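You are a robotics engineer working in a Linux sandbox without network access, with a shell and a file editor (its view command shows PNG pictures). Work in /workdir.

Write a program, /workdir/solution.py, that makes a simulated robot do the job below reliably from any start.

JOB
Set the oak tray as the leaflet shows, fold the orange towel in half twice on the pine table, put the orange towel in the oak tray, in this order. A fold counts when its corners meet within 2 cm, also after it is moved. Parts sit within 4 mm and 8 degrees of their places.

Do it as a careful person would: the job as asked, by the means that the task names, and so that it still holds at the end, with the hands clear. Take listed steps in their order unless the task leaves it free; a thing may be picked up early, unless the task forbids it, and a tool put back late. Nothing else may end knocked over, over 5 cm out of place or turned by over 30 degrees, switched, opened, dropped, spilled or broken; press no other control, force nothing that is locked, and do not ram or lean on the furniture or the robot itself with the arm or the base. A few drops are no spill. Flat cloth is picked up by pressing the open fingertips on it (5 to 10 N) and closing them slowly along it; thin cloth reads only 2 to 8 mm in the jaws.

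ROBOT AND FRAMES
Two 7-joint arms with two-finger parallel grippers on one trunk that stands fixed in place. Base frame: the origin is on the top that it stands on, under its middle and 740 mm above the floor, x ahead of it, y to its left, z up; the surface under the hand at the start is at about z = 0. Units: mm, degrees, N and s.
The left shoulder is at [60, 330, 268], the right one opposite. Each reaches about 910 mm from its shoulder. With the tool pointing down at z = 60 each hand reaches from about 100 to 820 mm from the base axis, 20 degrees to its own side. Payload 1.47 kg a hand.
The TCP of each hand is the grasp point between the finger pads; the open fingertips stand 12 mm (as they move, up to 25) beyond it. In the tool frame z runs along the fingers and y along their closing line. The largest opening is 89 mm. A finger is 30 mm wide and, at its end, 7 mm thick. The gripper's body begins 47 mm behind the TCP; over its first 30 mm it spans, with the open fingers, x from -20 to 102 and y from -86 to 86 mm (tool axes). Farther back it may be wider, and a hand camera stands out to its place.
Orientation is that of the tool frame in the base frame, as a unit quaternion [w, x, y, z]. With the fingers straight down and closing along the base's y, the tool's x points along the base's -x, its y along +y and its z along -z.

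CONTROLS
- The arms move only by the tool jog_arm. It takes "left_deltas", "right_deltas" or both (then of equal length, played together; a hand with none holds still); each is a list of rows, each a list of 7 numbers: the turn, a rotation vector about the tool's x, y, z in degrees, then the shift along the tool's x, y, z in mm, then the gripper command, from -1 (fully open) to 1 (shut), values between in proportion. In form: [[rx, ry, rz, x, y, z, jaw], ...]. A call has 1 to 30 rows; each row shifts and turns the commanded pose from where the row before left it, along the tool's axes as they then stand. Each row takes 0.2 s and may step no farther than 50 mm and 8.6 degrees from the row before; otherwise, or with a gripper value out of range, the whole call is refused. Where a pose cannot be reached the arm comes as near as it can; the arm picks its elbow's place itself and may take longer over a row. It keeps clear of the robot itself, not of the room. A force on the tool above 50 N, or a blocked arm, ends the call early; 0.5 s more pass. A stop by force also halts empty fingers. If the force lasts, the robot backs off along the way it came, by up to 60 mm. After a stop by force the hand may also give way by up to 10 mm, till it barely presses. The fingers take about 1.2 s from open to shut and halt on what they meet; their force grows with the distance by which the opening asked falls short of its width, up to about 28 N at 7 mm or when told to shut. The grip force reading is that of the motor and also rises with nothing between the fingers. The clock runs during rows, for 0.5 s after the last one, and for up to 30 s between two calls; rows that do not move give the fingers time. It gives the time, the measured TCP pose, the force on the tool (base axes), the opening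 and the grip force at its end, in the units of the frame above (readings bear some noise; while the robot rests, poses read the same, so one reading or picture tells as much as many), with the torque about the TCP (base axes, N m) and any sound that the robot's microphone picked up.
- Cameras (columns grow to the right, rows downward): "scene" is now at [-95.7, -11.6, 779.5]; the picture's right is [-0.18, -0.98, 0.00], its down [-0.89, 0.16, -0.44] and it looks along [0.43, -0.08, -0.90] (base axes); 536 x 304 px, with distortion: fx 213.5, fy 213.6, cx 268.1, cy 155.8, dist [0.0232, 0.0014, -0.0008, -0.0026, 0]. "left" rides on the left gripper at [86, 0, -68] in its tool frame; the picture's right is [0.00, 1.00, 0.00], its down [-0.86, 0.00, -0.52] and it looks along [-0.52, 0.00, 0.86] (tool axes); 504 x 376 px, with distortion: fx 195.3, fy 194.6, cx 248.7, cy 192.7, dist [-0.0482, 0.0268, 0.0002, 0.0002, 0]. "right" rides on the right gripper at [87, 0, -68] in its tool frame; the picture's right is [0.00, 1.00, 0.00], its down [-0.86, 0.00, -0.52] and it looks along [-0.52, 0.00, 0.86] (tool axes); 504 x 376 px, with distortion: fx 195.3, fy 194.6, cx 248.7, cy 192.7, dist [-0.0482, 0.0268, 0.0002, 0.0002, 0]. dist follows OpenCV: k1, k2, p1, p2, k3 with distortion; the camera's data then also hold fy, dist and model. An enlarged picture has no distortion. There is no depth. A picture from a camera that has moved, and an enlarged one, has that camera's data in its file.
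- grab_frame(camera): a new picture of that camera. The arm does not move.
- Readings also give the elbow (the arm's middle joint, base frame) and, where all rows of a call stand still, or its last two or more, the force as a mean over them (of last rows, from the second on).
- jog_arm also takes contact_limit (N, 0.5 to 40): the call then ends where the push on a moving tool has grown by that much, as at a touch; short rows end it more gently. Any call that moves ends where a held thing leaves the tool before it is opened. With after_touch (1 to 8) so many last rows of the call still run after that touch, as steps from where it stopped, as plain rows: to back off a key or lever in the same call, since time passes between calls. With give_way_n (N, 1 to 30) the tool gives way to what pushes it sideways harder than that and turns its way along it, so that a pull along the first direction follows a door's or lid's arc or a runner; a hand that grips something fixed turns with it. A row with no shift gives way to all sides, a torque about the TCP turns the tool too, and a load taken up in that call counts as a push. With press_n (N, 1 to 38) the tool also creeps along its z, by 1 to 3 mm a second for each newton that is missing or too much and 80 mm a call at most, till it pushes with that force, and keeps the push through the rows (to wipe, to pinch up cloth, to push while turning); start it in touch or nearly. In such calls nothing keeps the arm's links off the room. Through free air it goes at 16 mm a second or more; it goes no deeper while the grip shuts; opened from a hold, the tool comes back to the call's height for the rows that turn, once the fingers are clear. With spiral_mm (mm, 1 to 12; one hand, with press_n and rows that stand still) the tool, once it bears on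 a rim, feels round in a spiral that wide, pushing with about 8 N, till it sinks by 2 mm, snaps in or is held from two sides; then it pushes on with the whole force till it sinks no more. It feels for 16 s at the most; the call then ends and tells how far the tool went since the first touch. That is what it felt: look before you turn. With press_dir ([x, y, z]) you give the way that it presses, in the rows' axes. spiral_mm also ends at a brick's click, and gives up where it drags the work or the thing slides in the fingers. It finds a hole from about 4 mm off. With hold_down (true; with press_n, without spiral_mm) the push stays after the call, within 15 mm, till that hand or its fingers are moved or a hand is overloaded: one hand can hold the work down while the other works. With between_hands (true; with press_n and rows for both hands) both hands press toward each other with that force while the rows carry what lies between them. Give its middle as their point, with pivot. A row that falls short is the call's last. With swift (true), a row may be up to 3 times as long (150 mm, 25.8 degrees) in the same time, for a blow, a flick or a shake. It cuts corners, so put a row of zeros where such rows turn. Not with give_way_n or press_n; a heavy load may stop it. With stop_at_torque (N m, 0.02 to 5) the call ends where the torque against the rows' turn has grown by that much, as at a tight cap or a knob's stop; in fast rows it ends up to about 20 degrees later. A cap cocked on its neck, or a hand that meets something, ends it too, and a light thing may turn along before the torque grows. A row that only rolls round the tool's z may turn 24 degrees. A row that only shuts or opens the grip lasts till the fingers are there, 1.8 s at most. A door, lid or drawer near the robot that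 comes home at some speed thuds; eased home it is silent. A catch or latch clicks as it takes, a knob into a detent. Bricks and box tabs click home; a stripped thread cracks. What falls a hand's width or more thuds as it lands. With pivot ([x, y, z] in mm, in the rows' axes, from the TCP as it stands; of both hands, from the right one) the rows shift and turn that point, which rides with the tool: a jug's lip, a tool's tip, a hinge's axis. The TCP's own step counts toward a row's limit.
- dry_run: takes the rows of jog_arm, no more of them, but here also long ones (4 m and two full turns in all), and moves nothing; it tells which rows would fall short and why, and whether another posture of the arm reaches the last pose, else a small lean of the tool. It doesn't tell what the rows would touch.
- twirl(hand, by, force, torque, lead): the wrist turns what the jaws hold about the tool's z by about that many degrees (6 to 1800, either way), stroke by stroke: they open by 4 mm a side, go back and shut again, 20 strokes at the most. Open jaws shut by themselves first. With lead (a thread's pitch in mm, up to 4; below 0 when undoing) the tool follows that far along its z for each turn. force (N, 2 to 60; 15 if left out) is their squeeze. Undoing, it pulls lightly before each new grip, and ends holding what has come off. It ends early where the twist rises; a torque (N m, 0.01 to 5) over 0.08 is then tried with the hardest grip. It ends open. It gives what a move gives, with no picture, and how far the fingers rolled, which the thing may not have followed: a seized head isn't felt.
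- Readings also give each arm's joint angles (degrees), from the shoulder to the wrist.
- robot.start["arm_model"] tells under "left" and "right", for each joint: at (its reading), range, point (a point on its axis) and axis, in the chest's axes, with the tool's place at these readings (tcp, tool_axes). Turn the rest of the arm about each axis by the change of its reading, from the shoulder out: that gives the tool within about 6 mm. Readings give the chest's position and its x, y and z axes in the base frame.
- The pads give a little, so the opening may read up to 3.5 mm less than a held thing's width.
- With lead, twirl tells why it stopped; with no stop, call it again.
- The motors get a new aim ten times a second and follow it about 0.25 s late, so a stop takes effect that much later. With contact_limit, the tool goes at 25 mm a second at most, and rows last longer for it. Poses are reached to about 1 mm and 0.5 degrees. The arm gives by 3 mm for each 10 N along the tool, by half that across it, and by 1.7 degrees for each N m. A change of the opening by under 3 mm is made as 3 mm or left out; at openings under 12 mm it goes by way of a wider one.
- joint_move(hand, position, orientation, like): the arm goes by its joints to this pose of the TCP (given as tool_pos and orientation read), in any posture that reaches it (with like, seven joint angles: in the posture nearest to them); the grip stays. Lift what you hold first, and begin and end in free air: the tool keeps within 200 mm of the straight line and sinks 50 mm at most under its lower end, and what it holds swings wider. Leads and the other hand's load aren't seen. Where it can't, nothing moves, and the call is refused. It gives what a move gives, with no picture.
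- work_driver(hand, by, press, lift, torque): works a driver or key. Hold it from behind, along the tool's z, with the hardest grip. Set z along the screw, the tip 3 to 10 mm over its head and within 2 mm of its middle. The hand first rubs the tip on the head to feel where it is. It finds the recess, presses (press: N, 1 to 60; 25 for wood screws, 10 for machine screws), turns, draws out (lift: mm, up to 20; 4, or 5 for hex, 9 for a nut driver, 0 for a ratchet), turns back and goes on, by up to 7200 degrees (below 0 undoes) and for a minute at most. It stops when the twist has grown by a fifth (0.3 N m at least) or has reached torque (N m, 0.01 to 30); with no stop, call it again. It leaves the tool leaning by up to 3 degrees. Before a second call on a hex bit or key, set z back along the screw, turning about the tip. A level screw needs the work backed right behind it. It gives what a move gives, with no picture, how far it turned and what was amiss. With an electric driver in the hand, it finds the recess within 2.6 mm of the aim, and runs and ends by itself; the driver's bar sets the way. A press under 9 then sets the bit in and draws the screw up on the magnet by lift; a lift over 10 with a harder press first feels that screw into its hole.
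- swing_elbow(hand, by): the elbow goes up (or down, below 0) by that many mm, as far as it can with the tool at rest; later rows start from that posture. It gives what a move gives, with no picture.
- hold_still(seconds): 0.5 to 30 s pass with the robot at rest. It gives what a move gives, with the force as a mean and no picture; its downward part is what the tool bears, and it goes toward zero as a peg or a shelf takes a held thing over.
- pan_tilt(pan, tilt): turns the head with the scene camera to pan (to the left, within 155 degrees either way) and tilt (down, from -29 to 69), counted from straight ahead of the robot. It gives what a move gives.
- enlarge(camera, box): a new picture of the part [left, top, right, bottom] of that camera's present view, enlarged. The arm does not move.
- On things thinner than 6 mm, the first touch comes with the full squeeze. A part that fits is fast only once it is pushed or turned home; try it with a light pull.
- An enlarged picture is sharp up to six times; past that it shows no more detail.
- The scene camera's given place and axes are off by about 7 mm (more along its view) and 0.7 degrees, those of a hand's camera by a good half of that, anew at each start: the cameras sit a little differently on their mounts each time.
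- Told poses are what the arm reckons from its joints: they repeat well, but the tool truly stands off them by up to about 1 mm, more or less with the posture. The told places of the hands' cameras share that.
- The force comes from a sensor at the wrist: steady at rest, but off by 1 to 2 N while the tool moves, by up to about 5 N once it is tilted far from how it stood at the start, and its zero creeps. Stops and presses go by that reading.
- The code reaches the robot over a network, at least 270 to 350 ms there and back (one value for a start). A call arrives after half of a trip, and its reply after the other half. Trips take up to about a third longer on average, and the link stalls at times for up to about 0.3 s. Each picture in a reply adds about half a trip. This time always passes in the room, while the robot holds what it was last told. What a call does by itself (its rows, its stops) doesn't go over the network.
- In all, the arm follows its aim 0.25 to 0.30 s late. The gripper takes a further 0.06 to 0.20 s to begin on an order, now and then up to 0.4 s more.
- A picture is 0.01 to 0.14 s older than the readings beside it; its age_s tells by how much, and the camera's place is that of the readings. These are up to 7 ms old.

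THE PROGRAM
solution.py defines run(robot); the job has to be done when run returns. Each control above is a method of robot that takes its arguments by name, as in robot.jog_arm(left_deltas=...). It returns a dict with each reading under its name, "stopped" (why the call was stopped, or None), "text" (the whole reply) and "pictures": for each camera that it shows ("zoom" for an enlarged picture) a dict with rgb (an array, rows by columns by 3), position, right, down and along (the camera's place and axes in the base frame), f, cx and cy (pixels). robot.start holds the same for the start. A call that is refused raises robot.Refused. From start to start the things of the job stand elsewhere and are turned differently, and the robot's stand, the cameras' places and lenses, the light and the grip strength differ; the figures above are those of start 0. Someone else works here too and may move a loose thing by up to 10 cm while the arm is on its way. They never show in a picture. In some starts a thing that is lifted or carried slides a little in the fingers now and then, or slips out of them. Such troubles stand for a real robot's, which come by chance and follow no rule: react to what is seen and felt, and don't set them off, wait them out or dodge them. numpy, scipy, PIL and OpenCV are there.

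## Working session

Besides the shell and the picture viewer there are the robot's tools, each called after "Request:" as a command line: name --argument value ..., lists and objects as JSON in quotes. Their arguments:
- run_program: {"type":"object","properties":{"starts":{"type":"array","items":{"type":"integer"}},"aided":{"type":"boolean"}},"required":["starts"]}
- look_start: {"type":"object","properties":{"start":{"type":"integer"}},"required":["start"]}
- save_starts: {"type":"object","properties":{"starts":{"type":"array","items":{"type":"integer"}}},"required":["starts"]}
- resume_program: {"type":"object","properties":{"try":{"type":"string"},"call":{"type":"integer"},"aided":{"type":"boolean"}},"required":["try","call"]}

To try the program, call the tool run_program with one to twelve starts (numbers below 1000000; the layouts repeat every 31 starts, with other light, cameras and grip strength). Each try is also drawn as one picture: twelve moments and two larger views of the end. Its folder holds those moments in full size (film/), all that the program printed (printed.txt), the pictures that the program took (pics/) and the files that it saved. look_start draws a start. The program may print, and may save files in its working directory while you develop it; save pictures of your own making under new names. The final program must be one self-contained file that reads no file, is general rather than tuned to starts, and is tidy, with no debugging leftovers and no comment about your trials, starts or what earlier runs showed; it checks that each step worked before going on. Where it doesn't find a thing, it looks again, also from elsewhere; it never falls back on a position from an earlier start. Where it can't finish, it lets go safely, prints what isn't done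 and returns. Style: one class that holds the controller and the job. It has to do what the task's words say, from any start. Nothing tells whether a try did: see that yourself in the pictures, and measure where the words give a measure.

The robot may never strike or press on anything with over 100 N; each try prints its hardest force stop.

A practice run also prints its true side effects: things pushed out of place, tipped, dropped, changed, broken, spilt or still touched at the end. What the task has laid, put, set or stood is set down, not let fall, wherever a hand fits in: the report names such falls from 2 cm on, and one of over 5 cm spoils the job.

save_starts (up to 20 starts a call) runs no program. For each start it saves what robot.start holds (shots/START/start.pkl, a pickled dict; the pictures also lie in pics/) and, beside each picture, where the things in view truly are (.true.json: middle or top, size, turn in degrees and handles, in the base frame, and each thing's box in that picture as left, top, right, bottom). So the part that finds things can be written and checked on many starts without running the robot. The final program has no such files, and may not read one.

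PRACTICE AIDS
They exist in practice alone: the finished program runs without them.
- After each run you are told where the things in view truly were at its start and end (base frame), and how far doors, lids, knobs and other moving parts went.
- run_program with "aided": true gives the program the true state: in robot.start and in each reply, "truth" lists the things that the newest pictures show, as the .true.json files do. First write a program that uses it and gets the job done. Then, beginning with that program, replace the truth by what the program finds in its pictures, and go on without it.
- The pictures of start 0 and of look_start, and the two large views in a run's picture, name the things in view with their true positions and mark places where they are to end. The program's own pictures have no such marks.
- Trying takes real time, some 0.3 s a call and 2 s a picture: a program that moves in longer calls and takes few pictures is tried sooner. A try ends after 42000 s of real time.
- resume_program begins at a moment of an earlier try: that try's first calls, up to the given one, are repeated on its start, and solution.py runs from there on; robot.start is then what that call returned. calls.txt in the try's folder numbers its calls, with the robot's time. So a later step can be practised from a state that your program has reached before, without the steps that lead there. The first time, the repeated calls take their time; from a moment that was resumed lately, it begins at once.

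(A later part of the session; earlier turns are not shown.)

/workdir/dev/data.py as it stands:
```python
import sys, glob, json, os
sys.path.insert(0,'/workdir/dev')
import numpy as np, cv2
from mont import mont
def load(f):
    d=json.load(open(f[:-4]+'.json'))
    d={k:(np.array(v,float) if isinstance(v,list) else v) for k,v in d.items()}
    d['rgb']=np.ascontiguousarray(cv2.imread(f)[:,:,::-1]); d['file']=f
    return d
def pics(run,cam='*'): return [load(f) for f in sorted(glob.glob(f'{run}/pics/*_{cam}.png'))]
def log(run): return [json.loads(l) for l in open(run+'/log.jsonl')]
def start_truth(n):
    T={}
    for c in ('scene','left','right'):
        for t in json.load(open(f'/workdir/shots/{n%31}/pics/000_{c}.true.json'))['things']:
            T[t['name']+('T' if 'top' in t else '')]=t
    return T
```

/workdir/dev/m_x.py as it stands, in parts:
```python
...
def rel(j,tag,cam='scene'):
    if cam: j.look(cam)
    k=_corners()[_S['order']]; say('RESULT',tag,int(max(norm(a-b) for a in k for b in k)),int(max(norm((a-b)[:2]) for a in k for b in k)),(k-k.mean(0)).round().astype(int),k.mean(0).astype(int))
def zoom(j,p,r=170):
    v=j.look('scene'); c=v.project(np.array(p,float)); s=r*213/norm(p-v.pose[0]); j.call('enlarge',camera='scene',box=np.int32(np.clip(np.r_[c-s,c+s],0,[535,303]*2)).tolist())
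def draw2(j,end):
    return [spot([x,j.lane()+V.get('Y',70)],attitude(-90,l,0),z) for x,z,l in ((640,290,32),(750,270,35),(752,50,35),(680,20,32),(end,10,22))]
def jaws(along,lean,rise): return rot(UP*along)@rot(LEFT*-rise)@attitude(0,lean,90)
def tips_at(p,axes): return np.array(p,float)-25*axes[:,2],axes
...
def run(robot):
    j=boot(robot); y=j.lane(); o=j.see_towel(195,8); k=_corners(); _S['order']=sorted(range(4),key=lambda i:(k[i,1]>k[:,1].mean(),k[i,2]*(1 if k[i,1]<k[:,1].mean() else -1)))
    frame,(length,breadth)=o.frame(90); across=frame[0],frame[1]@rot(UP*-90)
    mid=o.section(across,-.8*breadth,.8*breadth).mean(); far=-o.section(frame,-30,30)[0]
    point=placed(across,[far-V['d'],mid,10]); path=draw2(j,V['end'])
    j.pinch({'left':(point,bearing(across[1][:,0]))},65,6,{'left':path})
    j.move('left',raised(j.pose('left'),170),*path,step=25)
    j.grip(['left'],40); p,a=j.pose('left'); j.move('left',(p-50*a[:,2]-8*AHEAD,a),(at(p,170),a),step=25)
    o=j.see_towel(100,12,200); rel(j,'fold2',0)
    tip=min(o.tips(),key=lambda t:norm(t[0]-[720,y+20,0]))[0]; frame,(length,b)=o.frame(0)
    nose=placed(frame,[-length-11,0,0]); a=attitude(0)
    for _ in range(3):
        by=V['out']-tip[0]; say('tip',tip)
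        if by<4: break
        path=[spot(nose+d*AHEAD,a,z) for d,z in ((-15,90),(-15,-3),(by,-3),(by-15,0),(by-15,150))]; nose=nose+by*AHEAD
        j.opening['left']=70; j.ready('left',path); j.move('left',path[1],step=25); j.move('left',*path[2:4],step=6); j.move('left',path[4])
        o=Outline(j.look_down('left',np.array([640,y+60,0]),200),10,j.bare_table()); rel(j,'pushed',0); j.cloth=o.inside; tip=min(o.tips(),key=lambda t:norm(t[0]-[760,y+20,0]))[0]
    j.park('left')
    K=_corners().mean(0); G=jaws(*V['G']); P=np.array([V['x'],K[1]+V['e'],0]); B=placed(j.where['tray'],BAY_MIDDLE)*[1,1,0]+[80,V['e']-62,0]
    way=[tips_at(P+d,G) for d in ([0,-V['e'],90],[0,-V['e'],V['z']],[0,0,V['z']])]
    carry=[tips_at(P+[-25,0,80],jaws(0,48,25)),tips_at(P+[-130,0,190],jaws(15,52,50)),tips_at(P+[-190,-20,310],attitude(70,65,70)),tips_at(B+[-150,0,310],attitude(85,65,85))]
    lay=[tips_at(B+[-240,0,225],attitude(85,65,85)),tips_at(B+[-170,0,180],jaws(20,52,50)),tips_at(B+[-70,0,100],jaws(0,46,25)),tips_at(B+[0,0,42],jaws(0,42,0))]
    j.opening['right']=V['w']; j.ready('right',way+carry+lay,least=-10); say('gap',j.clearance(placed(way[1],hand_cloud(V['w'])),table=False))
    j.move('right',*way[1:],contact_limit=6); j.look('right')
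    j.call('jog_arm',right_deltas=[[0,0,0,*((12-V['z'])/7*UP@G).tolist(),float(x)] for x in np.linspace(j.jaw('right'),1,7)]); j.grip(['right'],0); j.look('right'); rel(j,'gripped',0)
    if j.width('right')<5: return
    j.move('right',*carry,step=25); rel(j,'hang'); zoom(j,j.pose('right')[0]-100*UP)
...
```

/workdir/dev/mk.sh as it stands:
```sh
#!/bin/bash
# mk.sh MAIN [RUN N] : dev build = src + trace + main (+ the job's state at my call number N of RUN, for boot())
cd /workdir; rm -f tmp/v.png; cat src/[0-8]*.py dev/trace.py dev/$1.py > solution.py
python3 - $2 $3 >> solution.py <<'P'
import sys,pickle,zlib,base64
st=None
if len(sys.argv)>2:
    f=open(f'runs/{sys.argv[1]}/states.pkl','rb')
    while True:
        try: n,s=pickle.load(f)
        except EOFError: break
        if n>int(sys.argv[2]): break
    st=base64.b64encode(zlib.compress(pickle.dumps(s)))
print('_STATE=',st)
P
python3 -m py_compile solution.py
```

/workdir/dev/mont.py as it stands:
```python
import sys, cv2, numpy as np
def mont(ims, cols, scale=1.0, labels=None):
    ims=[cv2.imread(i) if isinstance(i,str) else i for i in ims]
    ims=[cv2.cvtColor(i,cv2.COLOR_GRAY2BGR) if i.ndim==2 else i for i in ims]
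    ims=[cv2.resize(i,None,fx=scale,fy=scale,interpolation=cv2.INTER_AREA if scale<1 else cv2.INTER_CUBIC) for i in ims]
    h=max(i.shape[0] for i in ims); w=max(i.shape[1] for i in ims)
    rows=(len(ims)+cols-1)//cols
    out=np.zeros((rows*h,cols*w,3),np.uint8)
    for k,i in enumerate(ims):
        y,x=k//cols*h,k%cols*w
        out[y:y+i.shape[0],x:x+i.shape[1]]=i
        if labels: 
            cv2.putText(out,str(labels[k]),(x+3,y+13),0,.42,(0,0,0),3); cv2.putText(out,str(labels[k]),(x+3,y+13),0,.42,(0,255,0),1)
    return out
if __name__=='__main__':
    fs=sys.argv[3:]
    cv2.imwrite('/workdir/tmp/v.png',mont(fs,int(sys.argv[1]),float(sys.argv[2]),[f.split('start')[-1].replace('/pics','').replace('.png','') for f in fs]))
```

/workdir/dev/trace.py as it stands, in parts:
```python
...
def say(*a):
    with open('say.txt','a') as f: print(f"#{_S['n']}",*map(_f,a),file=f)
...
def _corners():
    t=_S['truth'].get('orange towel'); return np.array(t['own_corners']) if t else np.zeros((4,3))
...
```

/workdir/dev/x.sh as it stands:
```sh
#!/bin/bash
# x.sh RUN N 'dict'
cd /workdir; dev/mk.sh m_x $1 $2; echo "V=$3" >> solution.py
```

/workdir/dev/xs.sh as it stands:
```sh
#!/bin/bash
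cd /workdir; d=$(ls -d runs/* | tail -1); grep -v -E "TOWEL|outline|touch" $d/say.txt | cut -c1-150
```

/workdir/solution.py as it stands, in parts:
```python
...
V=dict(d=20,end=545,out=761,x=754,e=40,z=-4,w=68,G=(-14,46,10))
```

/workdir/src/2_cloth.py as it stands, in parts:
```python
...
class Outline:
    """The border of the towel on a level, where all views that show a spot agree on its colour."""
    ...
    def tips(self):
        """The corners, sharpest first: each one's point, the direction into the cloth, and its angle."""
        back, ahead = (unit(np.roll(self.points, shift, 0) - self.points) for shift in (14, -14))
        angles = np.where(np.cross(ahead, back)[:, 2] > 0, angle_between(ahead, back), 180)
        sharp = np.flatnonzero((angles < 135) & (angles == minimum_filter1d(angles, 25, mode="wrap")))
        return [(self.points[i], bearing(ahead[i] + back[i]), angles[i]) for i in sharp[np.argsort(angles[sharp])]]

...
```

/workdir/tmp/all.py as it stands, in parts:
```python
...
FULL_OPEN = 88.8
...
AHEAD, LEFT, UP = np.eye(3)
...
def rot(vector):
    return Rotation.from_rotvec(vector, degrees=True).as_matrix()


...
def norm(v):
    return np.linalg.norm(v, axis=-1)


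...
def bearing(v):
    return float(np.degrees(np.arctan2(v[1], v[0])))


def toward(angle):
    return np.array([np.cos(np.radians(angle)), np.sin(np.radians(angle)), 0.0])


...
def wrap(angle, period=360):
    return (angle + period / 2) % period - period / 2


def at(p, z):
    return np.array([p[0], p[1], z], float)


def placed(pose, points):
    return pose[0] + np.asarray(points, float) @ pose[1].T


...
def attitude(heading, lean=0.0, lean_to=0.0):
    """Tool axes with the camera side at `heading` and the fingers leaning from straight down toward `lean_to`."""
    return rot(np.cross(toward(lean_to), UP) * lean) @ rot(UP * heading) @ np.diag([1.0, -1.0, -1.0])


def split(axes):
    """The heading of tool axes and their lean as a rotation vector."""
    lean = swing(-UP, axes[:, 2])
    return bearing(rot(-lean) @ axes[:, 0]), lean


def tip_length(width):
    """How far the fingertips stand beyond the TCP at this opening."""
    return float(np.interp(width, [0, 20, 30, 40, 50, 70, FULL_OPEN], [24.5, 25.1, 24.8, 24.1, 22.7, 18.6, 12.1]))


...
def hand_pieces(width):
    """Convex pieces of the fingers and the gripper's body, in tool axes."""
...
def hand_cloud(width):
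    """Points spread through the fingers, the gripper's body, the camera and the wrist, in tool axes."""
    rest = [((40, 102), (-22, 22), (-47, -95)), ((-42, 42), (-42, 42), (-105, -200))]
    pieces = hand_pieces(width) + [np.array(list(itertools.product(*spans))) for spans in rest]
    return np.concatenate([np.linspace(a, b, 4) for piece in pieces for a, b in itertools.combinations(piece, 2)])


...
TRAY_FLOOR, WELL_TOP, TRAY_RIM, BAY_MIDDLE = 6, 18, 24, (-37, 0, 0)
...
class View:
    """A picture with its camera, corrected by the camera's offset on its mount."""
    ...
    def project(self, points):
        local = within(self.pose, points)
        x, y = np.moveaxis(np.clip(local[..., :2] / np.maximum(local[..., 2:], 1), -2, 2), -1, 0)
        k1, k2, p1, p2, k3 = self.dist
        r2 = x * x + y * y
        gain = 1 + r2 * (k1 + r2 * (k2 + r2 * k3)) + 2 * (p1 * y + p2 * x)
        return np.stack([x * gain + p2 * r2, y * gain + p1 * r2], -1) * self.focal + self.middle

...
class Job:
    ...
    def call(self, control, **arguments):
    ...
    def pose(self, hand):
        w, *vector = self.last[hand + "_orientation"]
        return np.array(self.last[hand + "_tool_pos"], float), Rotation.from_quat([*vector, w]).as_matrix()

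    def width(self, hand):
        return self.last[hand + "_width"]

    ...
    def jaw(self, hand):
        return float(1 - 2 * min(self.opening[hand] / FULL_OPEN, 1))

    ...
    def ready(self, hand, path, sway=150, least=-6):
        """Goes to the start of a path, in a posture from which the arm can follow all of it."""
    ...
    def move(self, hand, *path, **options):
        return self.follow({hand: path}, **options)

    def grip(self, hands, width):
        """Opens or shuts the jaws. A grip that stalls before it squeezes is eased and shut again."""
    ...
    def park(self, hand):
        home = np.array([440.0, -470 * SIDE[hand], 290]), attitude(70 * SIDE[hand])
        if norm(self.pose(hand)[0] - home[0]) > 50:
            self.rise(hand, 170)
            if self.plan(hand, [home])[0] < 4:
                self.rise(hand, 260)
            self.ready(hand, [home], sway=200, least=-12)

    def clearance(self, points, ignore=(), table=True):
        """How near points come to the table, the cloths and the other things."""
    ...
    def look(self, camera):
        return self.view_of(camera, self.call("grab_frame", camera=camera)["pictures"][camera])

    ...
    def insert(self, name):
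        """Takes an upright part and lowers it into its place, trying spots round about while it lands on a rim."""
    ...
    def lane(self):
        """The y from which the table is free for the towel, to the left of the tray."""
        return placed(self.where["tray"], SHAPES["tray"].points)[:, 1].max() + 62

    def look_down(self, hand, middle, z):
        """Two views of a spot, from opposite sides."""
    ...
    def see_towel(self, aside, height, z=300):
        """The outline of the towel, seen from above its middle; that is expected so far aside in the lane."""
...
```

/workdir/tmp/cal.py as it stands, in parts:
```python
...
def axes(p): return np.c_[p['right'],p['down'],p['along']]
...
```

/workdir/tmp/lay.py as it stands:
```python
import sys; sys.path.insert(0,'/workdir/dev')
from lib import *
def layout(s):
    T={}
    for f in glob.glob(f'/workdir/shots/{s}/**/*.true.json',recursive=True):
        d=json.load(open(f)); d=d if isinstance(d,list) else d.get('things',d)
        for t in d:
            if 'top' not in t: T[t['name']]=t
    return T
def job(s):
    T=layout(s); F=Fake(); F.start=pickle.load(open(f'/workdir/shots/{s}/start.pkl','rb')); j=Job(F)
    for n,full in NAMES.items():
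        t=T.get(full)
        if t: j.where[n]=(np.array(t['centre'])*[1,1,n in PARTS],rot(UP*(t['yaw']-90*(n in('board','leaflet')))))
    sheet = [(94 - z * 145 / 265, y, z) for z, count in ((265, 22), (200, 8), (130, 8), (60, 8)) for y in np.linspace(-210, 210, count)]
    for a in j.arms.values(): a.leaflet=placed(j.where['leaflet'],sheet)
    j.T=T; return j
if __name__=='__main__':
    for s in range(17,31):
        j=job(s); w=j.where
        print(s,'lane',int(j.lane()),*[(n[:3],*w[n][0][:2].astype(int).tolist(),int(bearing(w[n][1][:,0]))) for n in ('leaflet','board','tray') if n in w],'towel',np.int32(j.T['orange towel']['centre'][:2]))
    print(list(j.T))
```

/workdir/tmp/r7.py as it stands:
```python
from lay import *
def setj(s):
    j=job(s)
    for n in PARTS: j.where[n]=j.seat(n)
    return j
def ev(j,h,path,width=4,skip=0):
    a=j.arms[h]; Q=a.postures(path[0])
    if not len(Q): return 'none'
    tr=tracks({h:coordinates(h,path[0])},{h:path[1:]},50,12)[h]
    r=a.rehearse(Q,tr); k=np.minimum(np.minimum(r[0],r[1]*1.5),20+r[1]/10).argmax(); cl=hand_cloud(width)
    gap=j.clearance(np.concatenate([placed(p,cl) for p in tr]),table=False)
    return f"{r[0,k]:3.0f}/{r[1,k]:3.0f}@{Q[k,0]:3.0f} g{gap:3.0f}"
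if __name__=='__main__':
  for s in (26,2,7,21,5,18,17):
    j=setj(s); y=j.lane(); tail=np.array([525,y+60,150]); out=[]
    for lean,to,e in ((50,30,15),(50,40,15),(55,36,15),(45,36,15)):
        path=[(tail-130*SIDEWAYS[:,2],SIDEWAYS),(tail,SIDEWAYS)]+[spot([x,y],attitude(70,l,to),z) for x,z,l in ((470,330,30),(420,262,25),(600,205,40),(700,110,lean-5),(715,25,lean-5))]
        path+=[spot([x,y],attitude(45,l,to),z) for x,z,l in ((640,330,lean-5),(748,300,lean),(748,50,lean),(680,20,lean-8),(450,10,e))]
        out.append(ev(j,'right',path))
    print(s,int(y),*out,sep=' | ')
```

View /workdir/tmp/v.png

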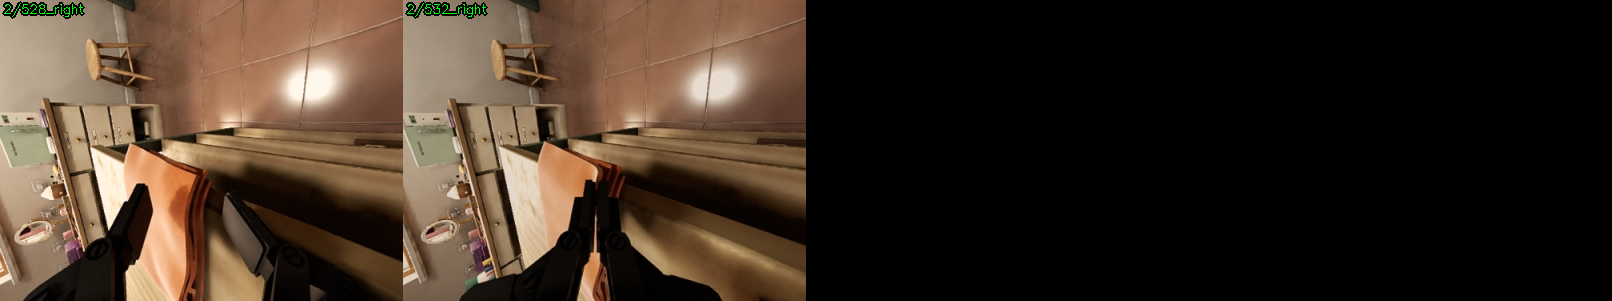

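```bash
cd /workdir; grep -h touch runs/0{59,60,61}_start2/say.txt; python3 - <<'P'
import json
for l in open('/workdir/runs/061_start2/log.jsonl'):
    r=json.loads(l)
    if r['n']>=41: print(r['n'],r['call'],r['right_tool_pos'],r['right_force'],r['right_width'],r['stopped'],[int(x) for x in r['right_joint angles']])
P
python3 dev/mont.py 2 1.6 runs/061_start2/pics/{528,532}_right.png
```

```text
#11 touch l [581.7, 178.6, 32.2] [.90,1.3,5.6]
#34 touch r [753.1, -6.7, 32.4] [1.6,1.0,-.90]
#11 touch l [582.0, 179.0, 32.2] [.60,1.7,6.1]
#34 touch r [748.0, 6.2, 40.6] [-.40,.90,.40]
#11 touch l [582.2, 178.3, 32.1] [-.80,1.1,6.3]
#44 touch r [749.1, 1.5, 30.1] [-.50,-.10,1.1]
41 joint_move [612.5, -171.2, 194.1] [-0.4, 0.6, -0.4] 39.7 None [125, -62, -98, 97, -22, 62, -17]
42 joint_move [747.2, 4.0, 106.2] [0.5, 0.3, -0.9] 39.7 None [170, -60, -135, 79, 3, 21, 13]
43 jog_arm [746.0, 4.0, 107.2] [0.4, 0.5, -1.3] 67.5 None [169, -60, -134, 80, 4, 20, 12]
44 jog_arm [749.1, 1.5, 30.1] [-0.5, -0.1, 1.1] 68.8 stopped in row 3 (right hand): the force on the tool changed by as much as was asked; the commanded pose now lies on the row's line, as far along as the tool got [171, -69, -136, 76, 1, 17, 9]Traceback (most recent call last):
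  File "<stdin>", line 4, in <module>
KeyError: 'right_tool_pos'
```

View /workdir/tmp/v.png

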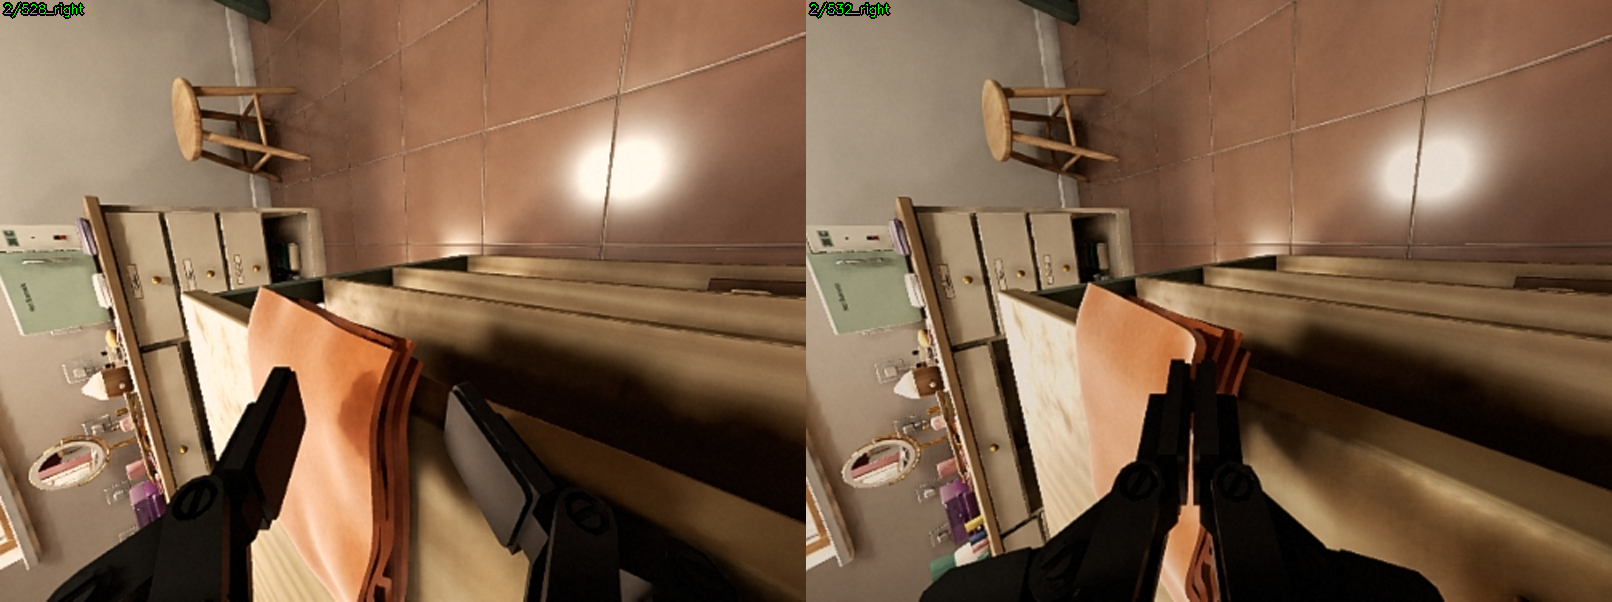

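```bash
cd /workdir; cat > tmp/r21.py <<'P'
from r7 import *
def jaws(along,lean,rise): return rot(UP*along)@rot(LEFT*-rise)@attitude(0,lean,-90)
def T(p,axes): return np.array(p,float)-25*axes[:,2],axes
if __name__=='__main__':
  for s in range(31):
    j=setj(s); y=j.lane(); tray=j.where['tray']; M=placed(tray,BAY_MIDDLE)*[1,1,0]; al=wrap(bearing(tray[1][:,1])-45,180)+45; R=rot(UP*al)
    out=[ev(j,'left',[T([756,Y,z],jaws(0,45,0)) for z in (60,0,60)])[:-5] for Y in (250,)]
    for yaw in (0,):
      lay=[T(M+R@[x,22,z],jaws(al+yaw-a,l,r)) for x,z,a,l,r in ((-70,310,15,50,55),(-160,225,15,50,55),(-90,180,15,50,50),(10,100,0,46,25),(80,42,0,42,10))]
      out+=[ev(j,'left',lay)]+[ev(j,'left',[p,p])[:7] for p in lay[1::3]]
    print(s,int(y),np.int32(M[:2]),int(bearing(tray[1][:,0])),*out,sep=' | ')
P
python3 tmp/r21.py
```

```text
0 | -46 | [ 560 -296] | 83 |  52/ 23@150 |  44/-23@167 g  7 |  84/ 20 | none
1 | 3 | [ 595 -209] | -173 |  52/ 23@150 | none | none | none
2 | -16 | [ 577 -251] | 89 |  52/ 23@150 |  55/ -9@160 g  7 | 121/ 22 | none
3 | -43 | [ 636 -251] | 178 |  52/ 23@150 | none | none | none
4 | 18 | [ 576 -217] | 89 |  50/ 23@150 |  40/ -2@154 g  7 |  49/ 26 | none
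5 | 55 | [ 568 -180] | 89 |  52/ 23@150 |  54/  6@147 g  7 |  77/ 29 |  54/  6
6 | 39 | [ 581 -195] | 89 |  46/ 23@150 |  30/  2@150 g  7 |  48/ 27 |  30/  2
7 | 12 | [ 555 -225] | 88 |  52/ 23@150 |  54/ -1@154 g  7 | 111/ 26 | none
8 | 59 | [ 567 -196] | 80 |  52/ 23@150 |  55/ -3@149 g  7 |  59/ 33 | none
9 | -28 | [ 608 -245] | 175 |  52/ 23@150 | none | none | none
10 | -9 | [ 553 -245] | 89 |  52/ 23@150 |  53/ -5@158 g  7 |  77/ 24 | none
11 | 12 | [ 563 -223] | 91 |  52/ 23@150 |  52/ -0@155 g  7 |  91/ 24 | none
12 | 50 | [ 572 -185] | 89 |  52/ 23@150 |  54/  5@148 g  7 |  69/ 29 |  54/  5
13 | -12 | [ 570 -255] | 94 |  39/ 23@150 |  15/ -7@162 g  7 |  40/ 18 | none
14 | 39 | [ 569 -210] | 97 |  52/ 23@150 |  47/  5@154 g  7 |  54/ 21 |  47/  5
15 | 0 | [ 565 -247] | 84 |  52/ 23@150 |  35/-11@158 g  7 |  54/ 26 | none
16 | -55 | [ 582 -291] | 91 |  52/ 23@150 |  57/-23@169 g  7 |  93/ 16 | none
17 | 79 | [ 571 -156] | 91 |  42/ 23@150 |  38/ 12@143 g  7 |  42/ 27 |  38/ 12
18 | 70 | [ 558 -172] | 94 |  52/ 23@150 |  50/ 12@146 g  7 |  84/ 31 |  50/ 12
19 | 65 | [ 577 -170] | 91 |  44/ 23@150 |  32/  8@146 g  7 |  48/ 28 |  32/  8
20 | 21 | [ 567 -221] | 86 |  52/ 23@150 |  43/ -4@154 g  7 |  59/ 28 | none
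21 | 40 | [ 558 -200] | 87 |  52/ 23@150 |  54/  3@150 g  7 |  94/ 28 |  54/  3
22 | 41 | [ 562 -121] | -91 |  51/ 23@150 |  51/ 18@136 g 28 |  25/ 31 |  51/ 18
23 | -46 | [ 560 -223] | -83 |  52/ 23@150 |  50/  3@156 g 28 |  77/ 19 |  50/  3
24 | 40 | [ 573 -197] | 88 |  52/ 23@150 |  51/  2@150 g  7 |  58/ 28 |  51/  2
25 | 13 | [ 573 -222] | 91 |  34/ 23@150 |  21/ -2@155 g  7 |  33/ 24 | none
26 | -73 | [ 574 -316] | 94 |  52/ 23@150 |  54/-27@174 g  7 |  84/ 11 | none
27 | 47 | [ 594 -122] | -94 |  51/ 23@150 |  50/ 11@138 g 28 |  27/ 35 |  50/ 11
28 | 17 | [ 573 -217] | 89 |  44/ 23@150 |  22/ -1@154 g  7 |  47/ 25 | none
29 | 40 | [ 515 -164] | -2 |  52/ 23@150 | none | none |  39/  6
30 | 4 | [ 575 -231] | 89 |  27/ 23@150 |   3/ -5@156 g  7 |  30/ 25 | none
```

```bash
cd /workdir; cat > tmp/e1.py <<'P'
import sys; sys.path.insert(0,'dev')
from lib import *
ims=[]
L=[json.loads(l) for l in open('runs/061_start2/log.jsonl')]; m=L[-1]['mount']
for f,c in (('runs/061_start2/pics/528_right.png','right'),(sorted(glob.glob('runs/061_start2/pics/5*_left.png'))[-1],'left')):
    v=View(load(f),np.array(m[c])); im=cv2.resize(v.rgb[:,:,::-1],None,fx=1.6,fy=1.6)
    for X,col in ((730,(255,0,0)),(745,(0,255,0))):
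        for q in v.project(np.array([[X,y,0.] for y in range(-300,480,8)])): cv2.circle(im,tuple(np.int32((q+.5)*1.6).tolist()),1,col,-1)
    ims.append(im)
cv2.imwrite('tmp/v.png',np.concatenate(ims,1))
P
python3 tmp/e1.py
```

```text
(no output)
```

View /workdir/tmp/v.png

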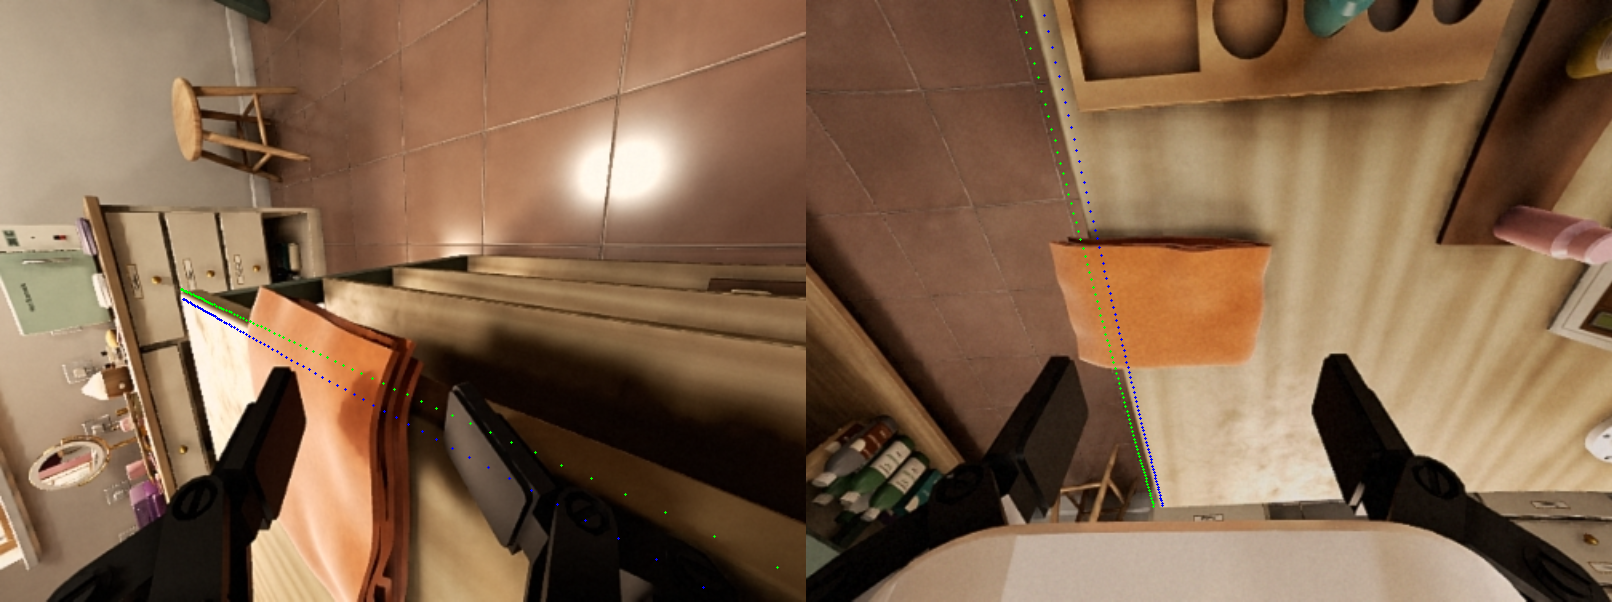

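```bash
cd /workdir; cat > tmp/r22.py <<'P'
from r7 import *
def jaws(along,lean,rise): return rot(UP*along)@rot(LEFT*-rise)@attitude(0,lean,90)
W=56; cl=hand_cloud(W); cl=np.r_[cl,np.concatenate([np.linspace(a,b,12) for a,b in itertools.combinations(hand_pieces(W)[0]*[1.3,1,1],2)])]
for s in (2,5,17):
  j=setj(s); y=j.lane(); res=[]
  for c in itertools.product((0,-12,-24,-36),(42,50,58),(0,12,24)):
    G=jaws(*c); low=np.array([[x,W/2,tip_length(W)] for x in (-11,11)])@G.T; z=-12-low[:,2].max(); pts=cl@G.T+[0,0,z]; x=743-pts[pts[:,2]<3,0].min()
    for dy in range(-20,100,10):
        p=np.array([x,y+dy-low[:,1].mean(),z])
        if j.clearance(placed((p,G),cl),table=False)>5: break
    r=ev(j,'right',[(p+50*UP,G),(p,G),(p+[0,18,0],G)])
    if r!='none': a,b=map(float,r.split('@')[0].split('/')); res.append((min(a,b*1.5),c,int(x+low[:,0].mean()),dy,r[:11]))
  print(s,int(y)); [print('  ',*r[1:]) for r in sorted([r for r in res if r[2]<764],reverse=True)[:6]]
P
python3 tmp/r22.py
```

```text
2 -16
   (0, 58, 0) 763 -20   7/  3@165
   (0, 50, 0) 762 -20   6/  1@167
   (0, 42, 0) 762 -20  -1/ -5@172
5 55
17 79
```

```bash
cd /workdir; sed -i 's/\[1.3,1,1\]/[1,1,1]/; s/z=-12-low/z=-8-low/; s/r\[2\]<764/r[2]<775/; s/W=56/W=44/' tmp/r22.py; python3 tmp/r22.py
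```

```text
2 -16
   (0, 42, 12) 763 -20  17/ 12@157
   (0, 50, 12) 765 -20  16/ 12@158
   (-36, 42, 0) 769 10  16/ 12@159
   (-12, 42, 0) 762 -20  15/ 11@160
   (-24, 42, 0) 766 20  13/  8@162
   (0, 58, 12) 765 -20   8/ 11@160
5 55
   (0, 50, 12) 765 -20   7/  2@167
   (0, 58, 12) 765 -20   1/  1@168
   (0, 42, 12) 763 -20  26/  0@169
   (0, 42, 24) 765 20  -3/ -1@171
   (-36, 42, 0) 769 10  17/ -2@171
   (-12, 42, 0) 762 -20  36/ -4@172
17 79
   (0, 42, 24) 765 -20  -2/  1@169
   (-24, 42, 0) 766 -20  24/ -3@172
   (0, 50, 24) 770 -10  -5/ -3@172
   (0, 58, 12) 765 -20  -4/ -4@171
   (0, 50, 12) 765 -20   8/ -4@172
   (0, 42, 12) 763 -20  26/ -6@174
```

```bash
cd /workdir; cp dev/m_x.py dev/m_x_right.py; python3 - <<'P'
s=open('dev/m_x.py').read()
s=s.replace("((640,290,32),(750,270,35),(752,50,35),(680,20,32),(end,10,22))","((660,280,32),(775,255,38),(778,50,38),(690,20,32),(end,10,22))").replace("V.get('Y',70)","130")
s=s.replace("j.see_towel(100,12,200)","j.see_towel(160,12,200)").replace("y+20,0]))","y+80,0]))").replace("[640,y+60,0]","[650,y+150,0]")
i=s.index("    j.park('left')\n")
s=s[:i]+'''    knob=min(o.tips(),key=lambda t:norm(t[0]-tip-[0,125,0]))[0]; say('knob',knob)
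    A=lambda t:attitude(-90*t,45+43*t,-90); Y=knob[1]-V['e']; B=placed(j.where['tray'],BAY_MIDDLE)*[1,1,0]
    way=[tips_at([V['x'],Y+d,z],A(0)) for d,z in ((35,90),(35,V['z']),(0,V['z']))]
    up=[tips_at([x,Y,z],A(t)) for x,z,t in ((752,45,.3),(705,115,.7),(635,160,1))]
    H=attitude(90,70,90); C=np.array([635,Y-75,150.])
    lay=[tips_at(B+[x,-40,z],attitude(h,l,to)) for x,z,h,l,to in ((60,330,90,48,75),(190,280,95,50,50),(190,170,95,50,50),(110,90,115,45,45),(0,45,135,40,45),(-75,24,135,30,45))]
    j.opening['right']=FULL_OPEN; j.ready('right',[tips_at(C+[0,-100,30],H),tips_at(C,H),tips_at(C+[0,0,180],H),*lay],least=-10)
    j.opening['left']=V['w']; j.ready('left',way+up,least=-10)
    j.move('left',*way[1:],contact_limit=4); j.look('left')
    j.call('jog_arm',left_deltas=[[0,0,0,*((8-V['z'])/7*UP@A(0)).tolist(),float(x)] for x in np.linspace(j.jaw('left'),1,7)]); j.grip(['left'],0); j.look('left'); rel(j,'gripped',0)
    if j.width('left')<5: return
    j.move('left',*up,step=20); j.look('right'); rel(j,'raised',0); K=_corners().mean(0); say('K-C',K-C)
    aim=tips_at(K+V['c']*H[:,2],H); j.move('right',(aim[0]-60*H[:,2],H),aim,step=20); j.grip(['right'],0); j.look('right'); rel(j,'taken',0)
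    j.grip(['left'],70); p,a=j.pose('left'); j.move('left',(p+[0,60,40],a),(p+[0,120,120],a))
    j.move('right',tips_at(at(K,330),attitude(90,48,85)),lay[0],step=25); rel(j,'hang'); zoom(j,j.pose('right')[0]-100*UP)
    j.move('right',*lay[1:],step=20); rel(j,'laid'); j.look('right')
    j.grip(['right'],34); p,a=j.pose('right'); j.move('right',(p-35*a[:,2]-15*toward(45),a),(at(p,200),a),step=15)
    W=j.look_down('right',placed(j.where['tray'],BAY_MIDDLE),200); Outline(W,22,norm(Outline.SPOTS-j.where['tray'][0])<260,.72); rel(j,'end',0)
'''
open('dev/m_x.py','w').write(s)
P
cat > dev/xv.sh <<'E'
#!/bin/bash
cd /workdir; dev/xs.sh; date; d=$(ls -d runs/* | tail -1); python3 dev/mont.py 4 .8 $(ls $d/pics/*.png | grep -v scene | tail -${1:-8})
E
dev/x.sh 043_start2 429 "dict(d=20,end=545,out=766,x=763,e=46,z=-6,w=80,c=30)"
```

```text
(no output)
```

Request:
resume_program --try "043_start2" --call 429 --aided true

```text
start 2: the program ran to its end; ended at 1107 s after 57 calls; force stops 0; side effects: none; picture: runs/062_start2/film.png
truly, at the start (base frame, mm): oak tray middle [577.0, -214.0, 12.0], turned 90.0 degrees; teal miniature middle [405.0, -7.0, 36.0], turned -28.0 degrees; pink miniature middle [334.0, 48.0, 44.0], turned -136.0 degrees; yellow miniature middle [345.0, -65.0, 44.0], turned 90.0 degrees; stoneware crock middle [345.0, -130.0, 31.0], turned 90.0 degrees; wide cork middle [345.0, -200.0, 19.0], turned 90.0 degrees; china dish middle [312.0, -352.0, 20.0], turned -139.0 degrees; olive soap tablet middle [329.0, -261.0, 19.0], turned 117.0 degrees; orange towel middle [642.0, 143.0, 20.0], its own corners [[635.0, 215.0, 3.0], [526.0, 124.0, 15.0], [714.0, 82.0, 3.0], [720.0, 192.0, 3.0]], 31% lying open; pine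 table top [340.0, -110.0, 0.0], turned -90.0 degrees; oak tray top [577.0, -252.0, 6.0], turned 90.0 degrees; oak tray leaflet middle [172.0, -58.0, 133.0], turned 91.0 degrees; toiletries board middle [345.0, -150.0, 4.0], turned 90.0 degrees
truly, at the end (base frame, mm): oak tray middle [577.0, -214.0, 12.0], turned 90.0 degrees; teal miniature middle [549.0, -123.0, 42.0], turned -29.0 degrees; pink miniature middle [364.0, 26.0, 44.0], turned -140.0 degrees; yellow miniature middle [367.0, -87.0, 44.0], turned 86.0 degrees; stoneware crock middle [363.0, -153.0, 31.0], turned 86.0 degrees; wide cork middle [359.0, -222.0, 19.0], turned 86.0 degrees; china dish middle [315.0, -372.0, 20.0], turned -143.0 degrees; olive soap tablet middle [339.0, -282.0, 19.0], turned 113.0 degrees; orange towel middle [587.0, -276.0, 21.0], its own corners [[473.0, -303.0, 32.0], [479.0, -302.0, 37.0], [506.0, -313.0, 52.0], [506.0, -300.0, 9.0]], 26% lying open; pine table top [340.0, -110.0, 0.0], turned -90.0 degrees; oak tray top [577.0, -252.0, 6.0], turned 90.0 degrees; toiletries board middle [362.0, -173.0, 4.0], turned 86.0 degrees; yellow t-shirt middle [606.0, -542.0, 31.0], its own corners (two of the hem, then the upper outer ends) [[574.0, -553.0, 9.0], [600.0, -560.0, 1.0], [664.0, -628.0, 1.0], [579.0, -442.0, 2.0]], the middle of its top edge [649.0, -525.0, 2.0], 22% lying open
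```

```bash
cd /workdir; dev/xv.sh
```

```text
#12 grip [l,9.1,27.9]
#21 RESULT fold2 27 26 [[8,6,-5],[-12,-8,-7],[-4,-6,10],[7,10,1]] [707,73,9]
#21 tip [705,72,.00]
#29 RESULT pushed 27 27 [[6,6,-8],[-12,-10,-3],[0,-6,12],[6,10,-1]] [764,79,0]
#29 tip [764,76,.00]
#29 knob [783,209,.00]
#36 grip [l,13.6,26.8]
#37 RESULT gripped 27 27 [[4,6,-8],[-12,-11,-4],[2,-6,14],[6,10,-1]] [770,92,-4]
#39 RESULT raised 103 97 [[22,6,9],[42,12,-30],[-52,-15,3],[-10,-3,17]] [659,106,149]
#39 K-C [24.5,18.4,-.25]
#41 grip [r,10.9,25.1]
#42 RESULT taken 42 32 [[5,-11,16],[10,5,-22],[-15,15,-12],[0,-9,18]] [654,124,143]
#46 RESULT hang 45 28 [[0,-6,19],[12,-6,-19],[-8,14,-21],[-5,-2,20]] [634,-299,336]
#50 RESULT laid 44 36 [[-11,4,16],[20,-4,-4],[6,-4,-24],[-16,4,14]] [499,-297,33]
#57 RESULT end 44 34 [[-12,2,4],[15,-8,20],[15,4,-24],[-18,2,0]] [491,-304,32]
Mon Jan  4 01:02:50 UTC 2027
```

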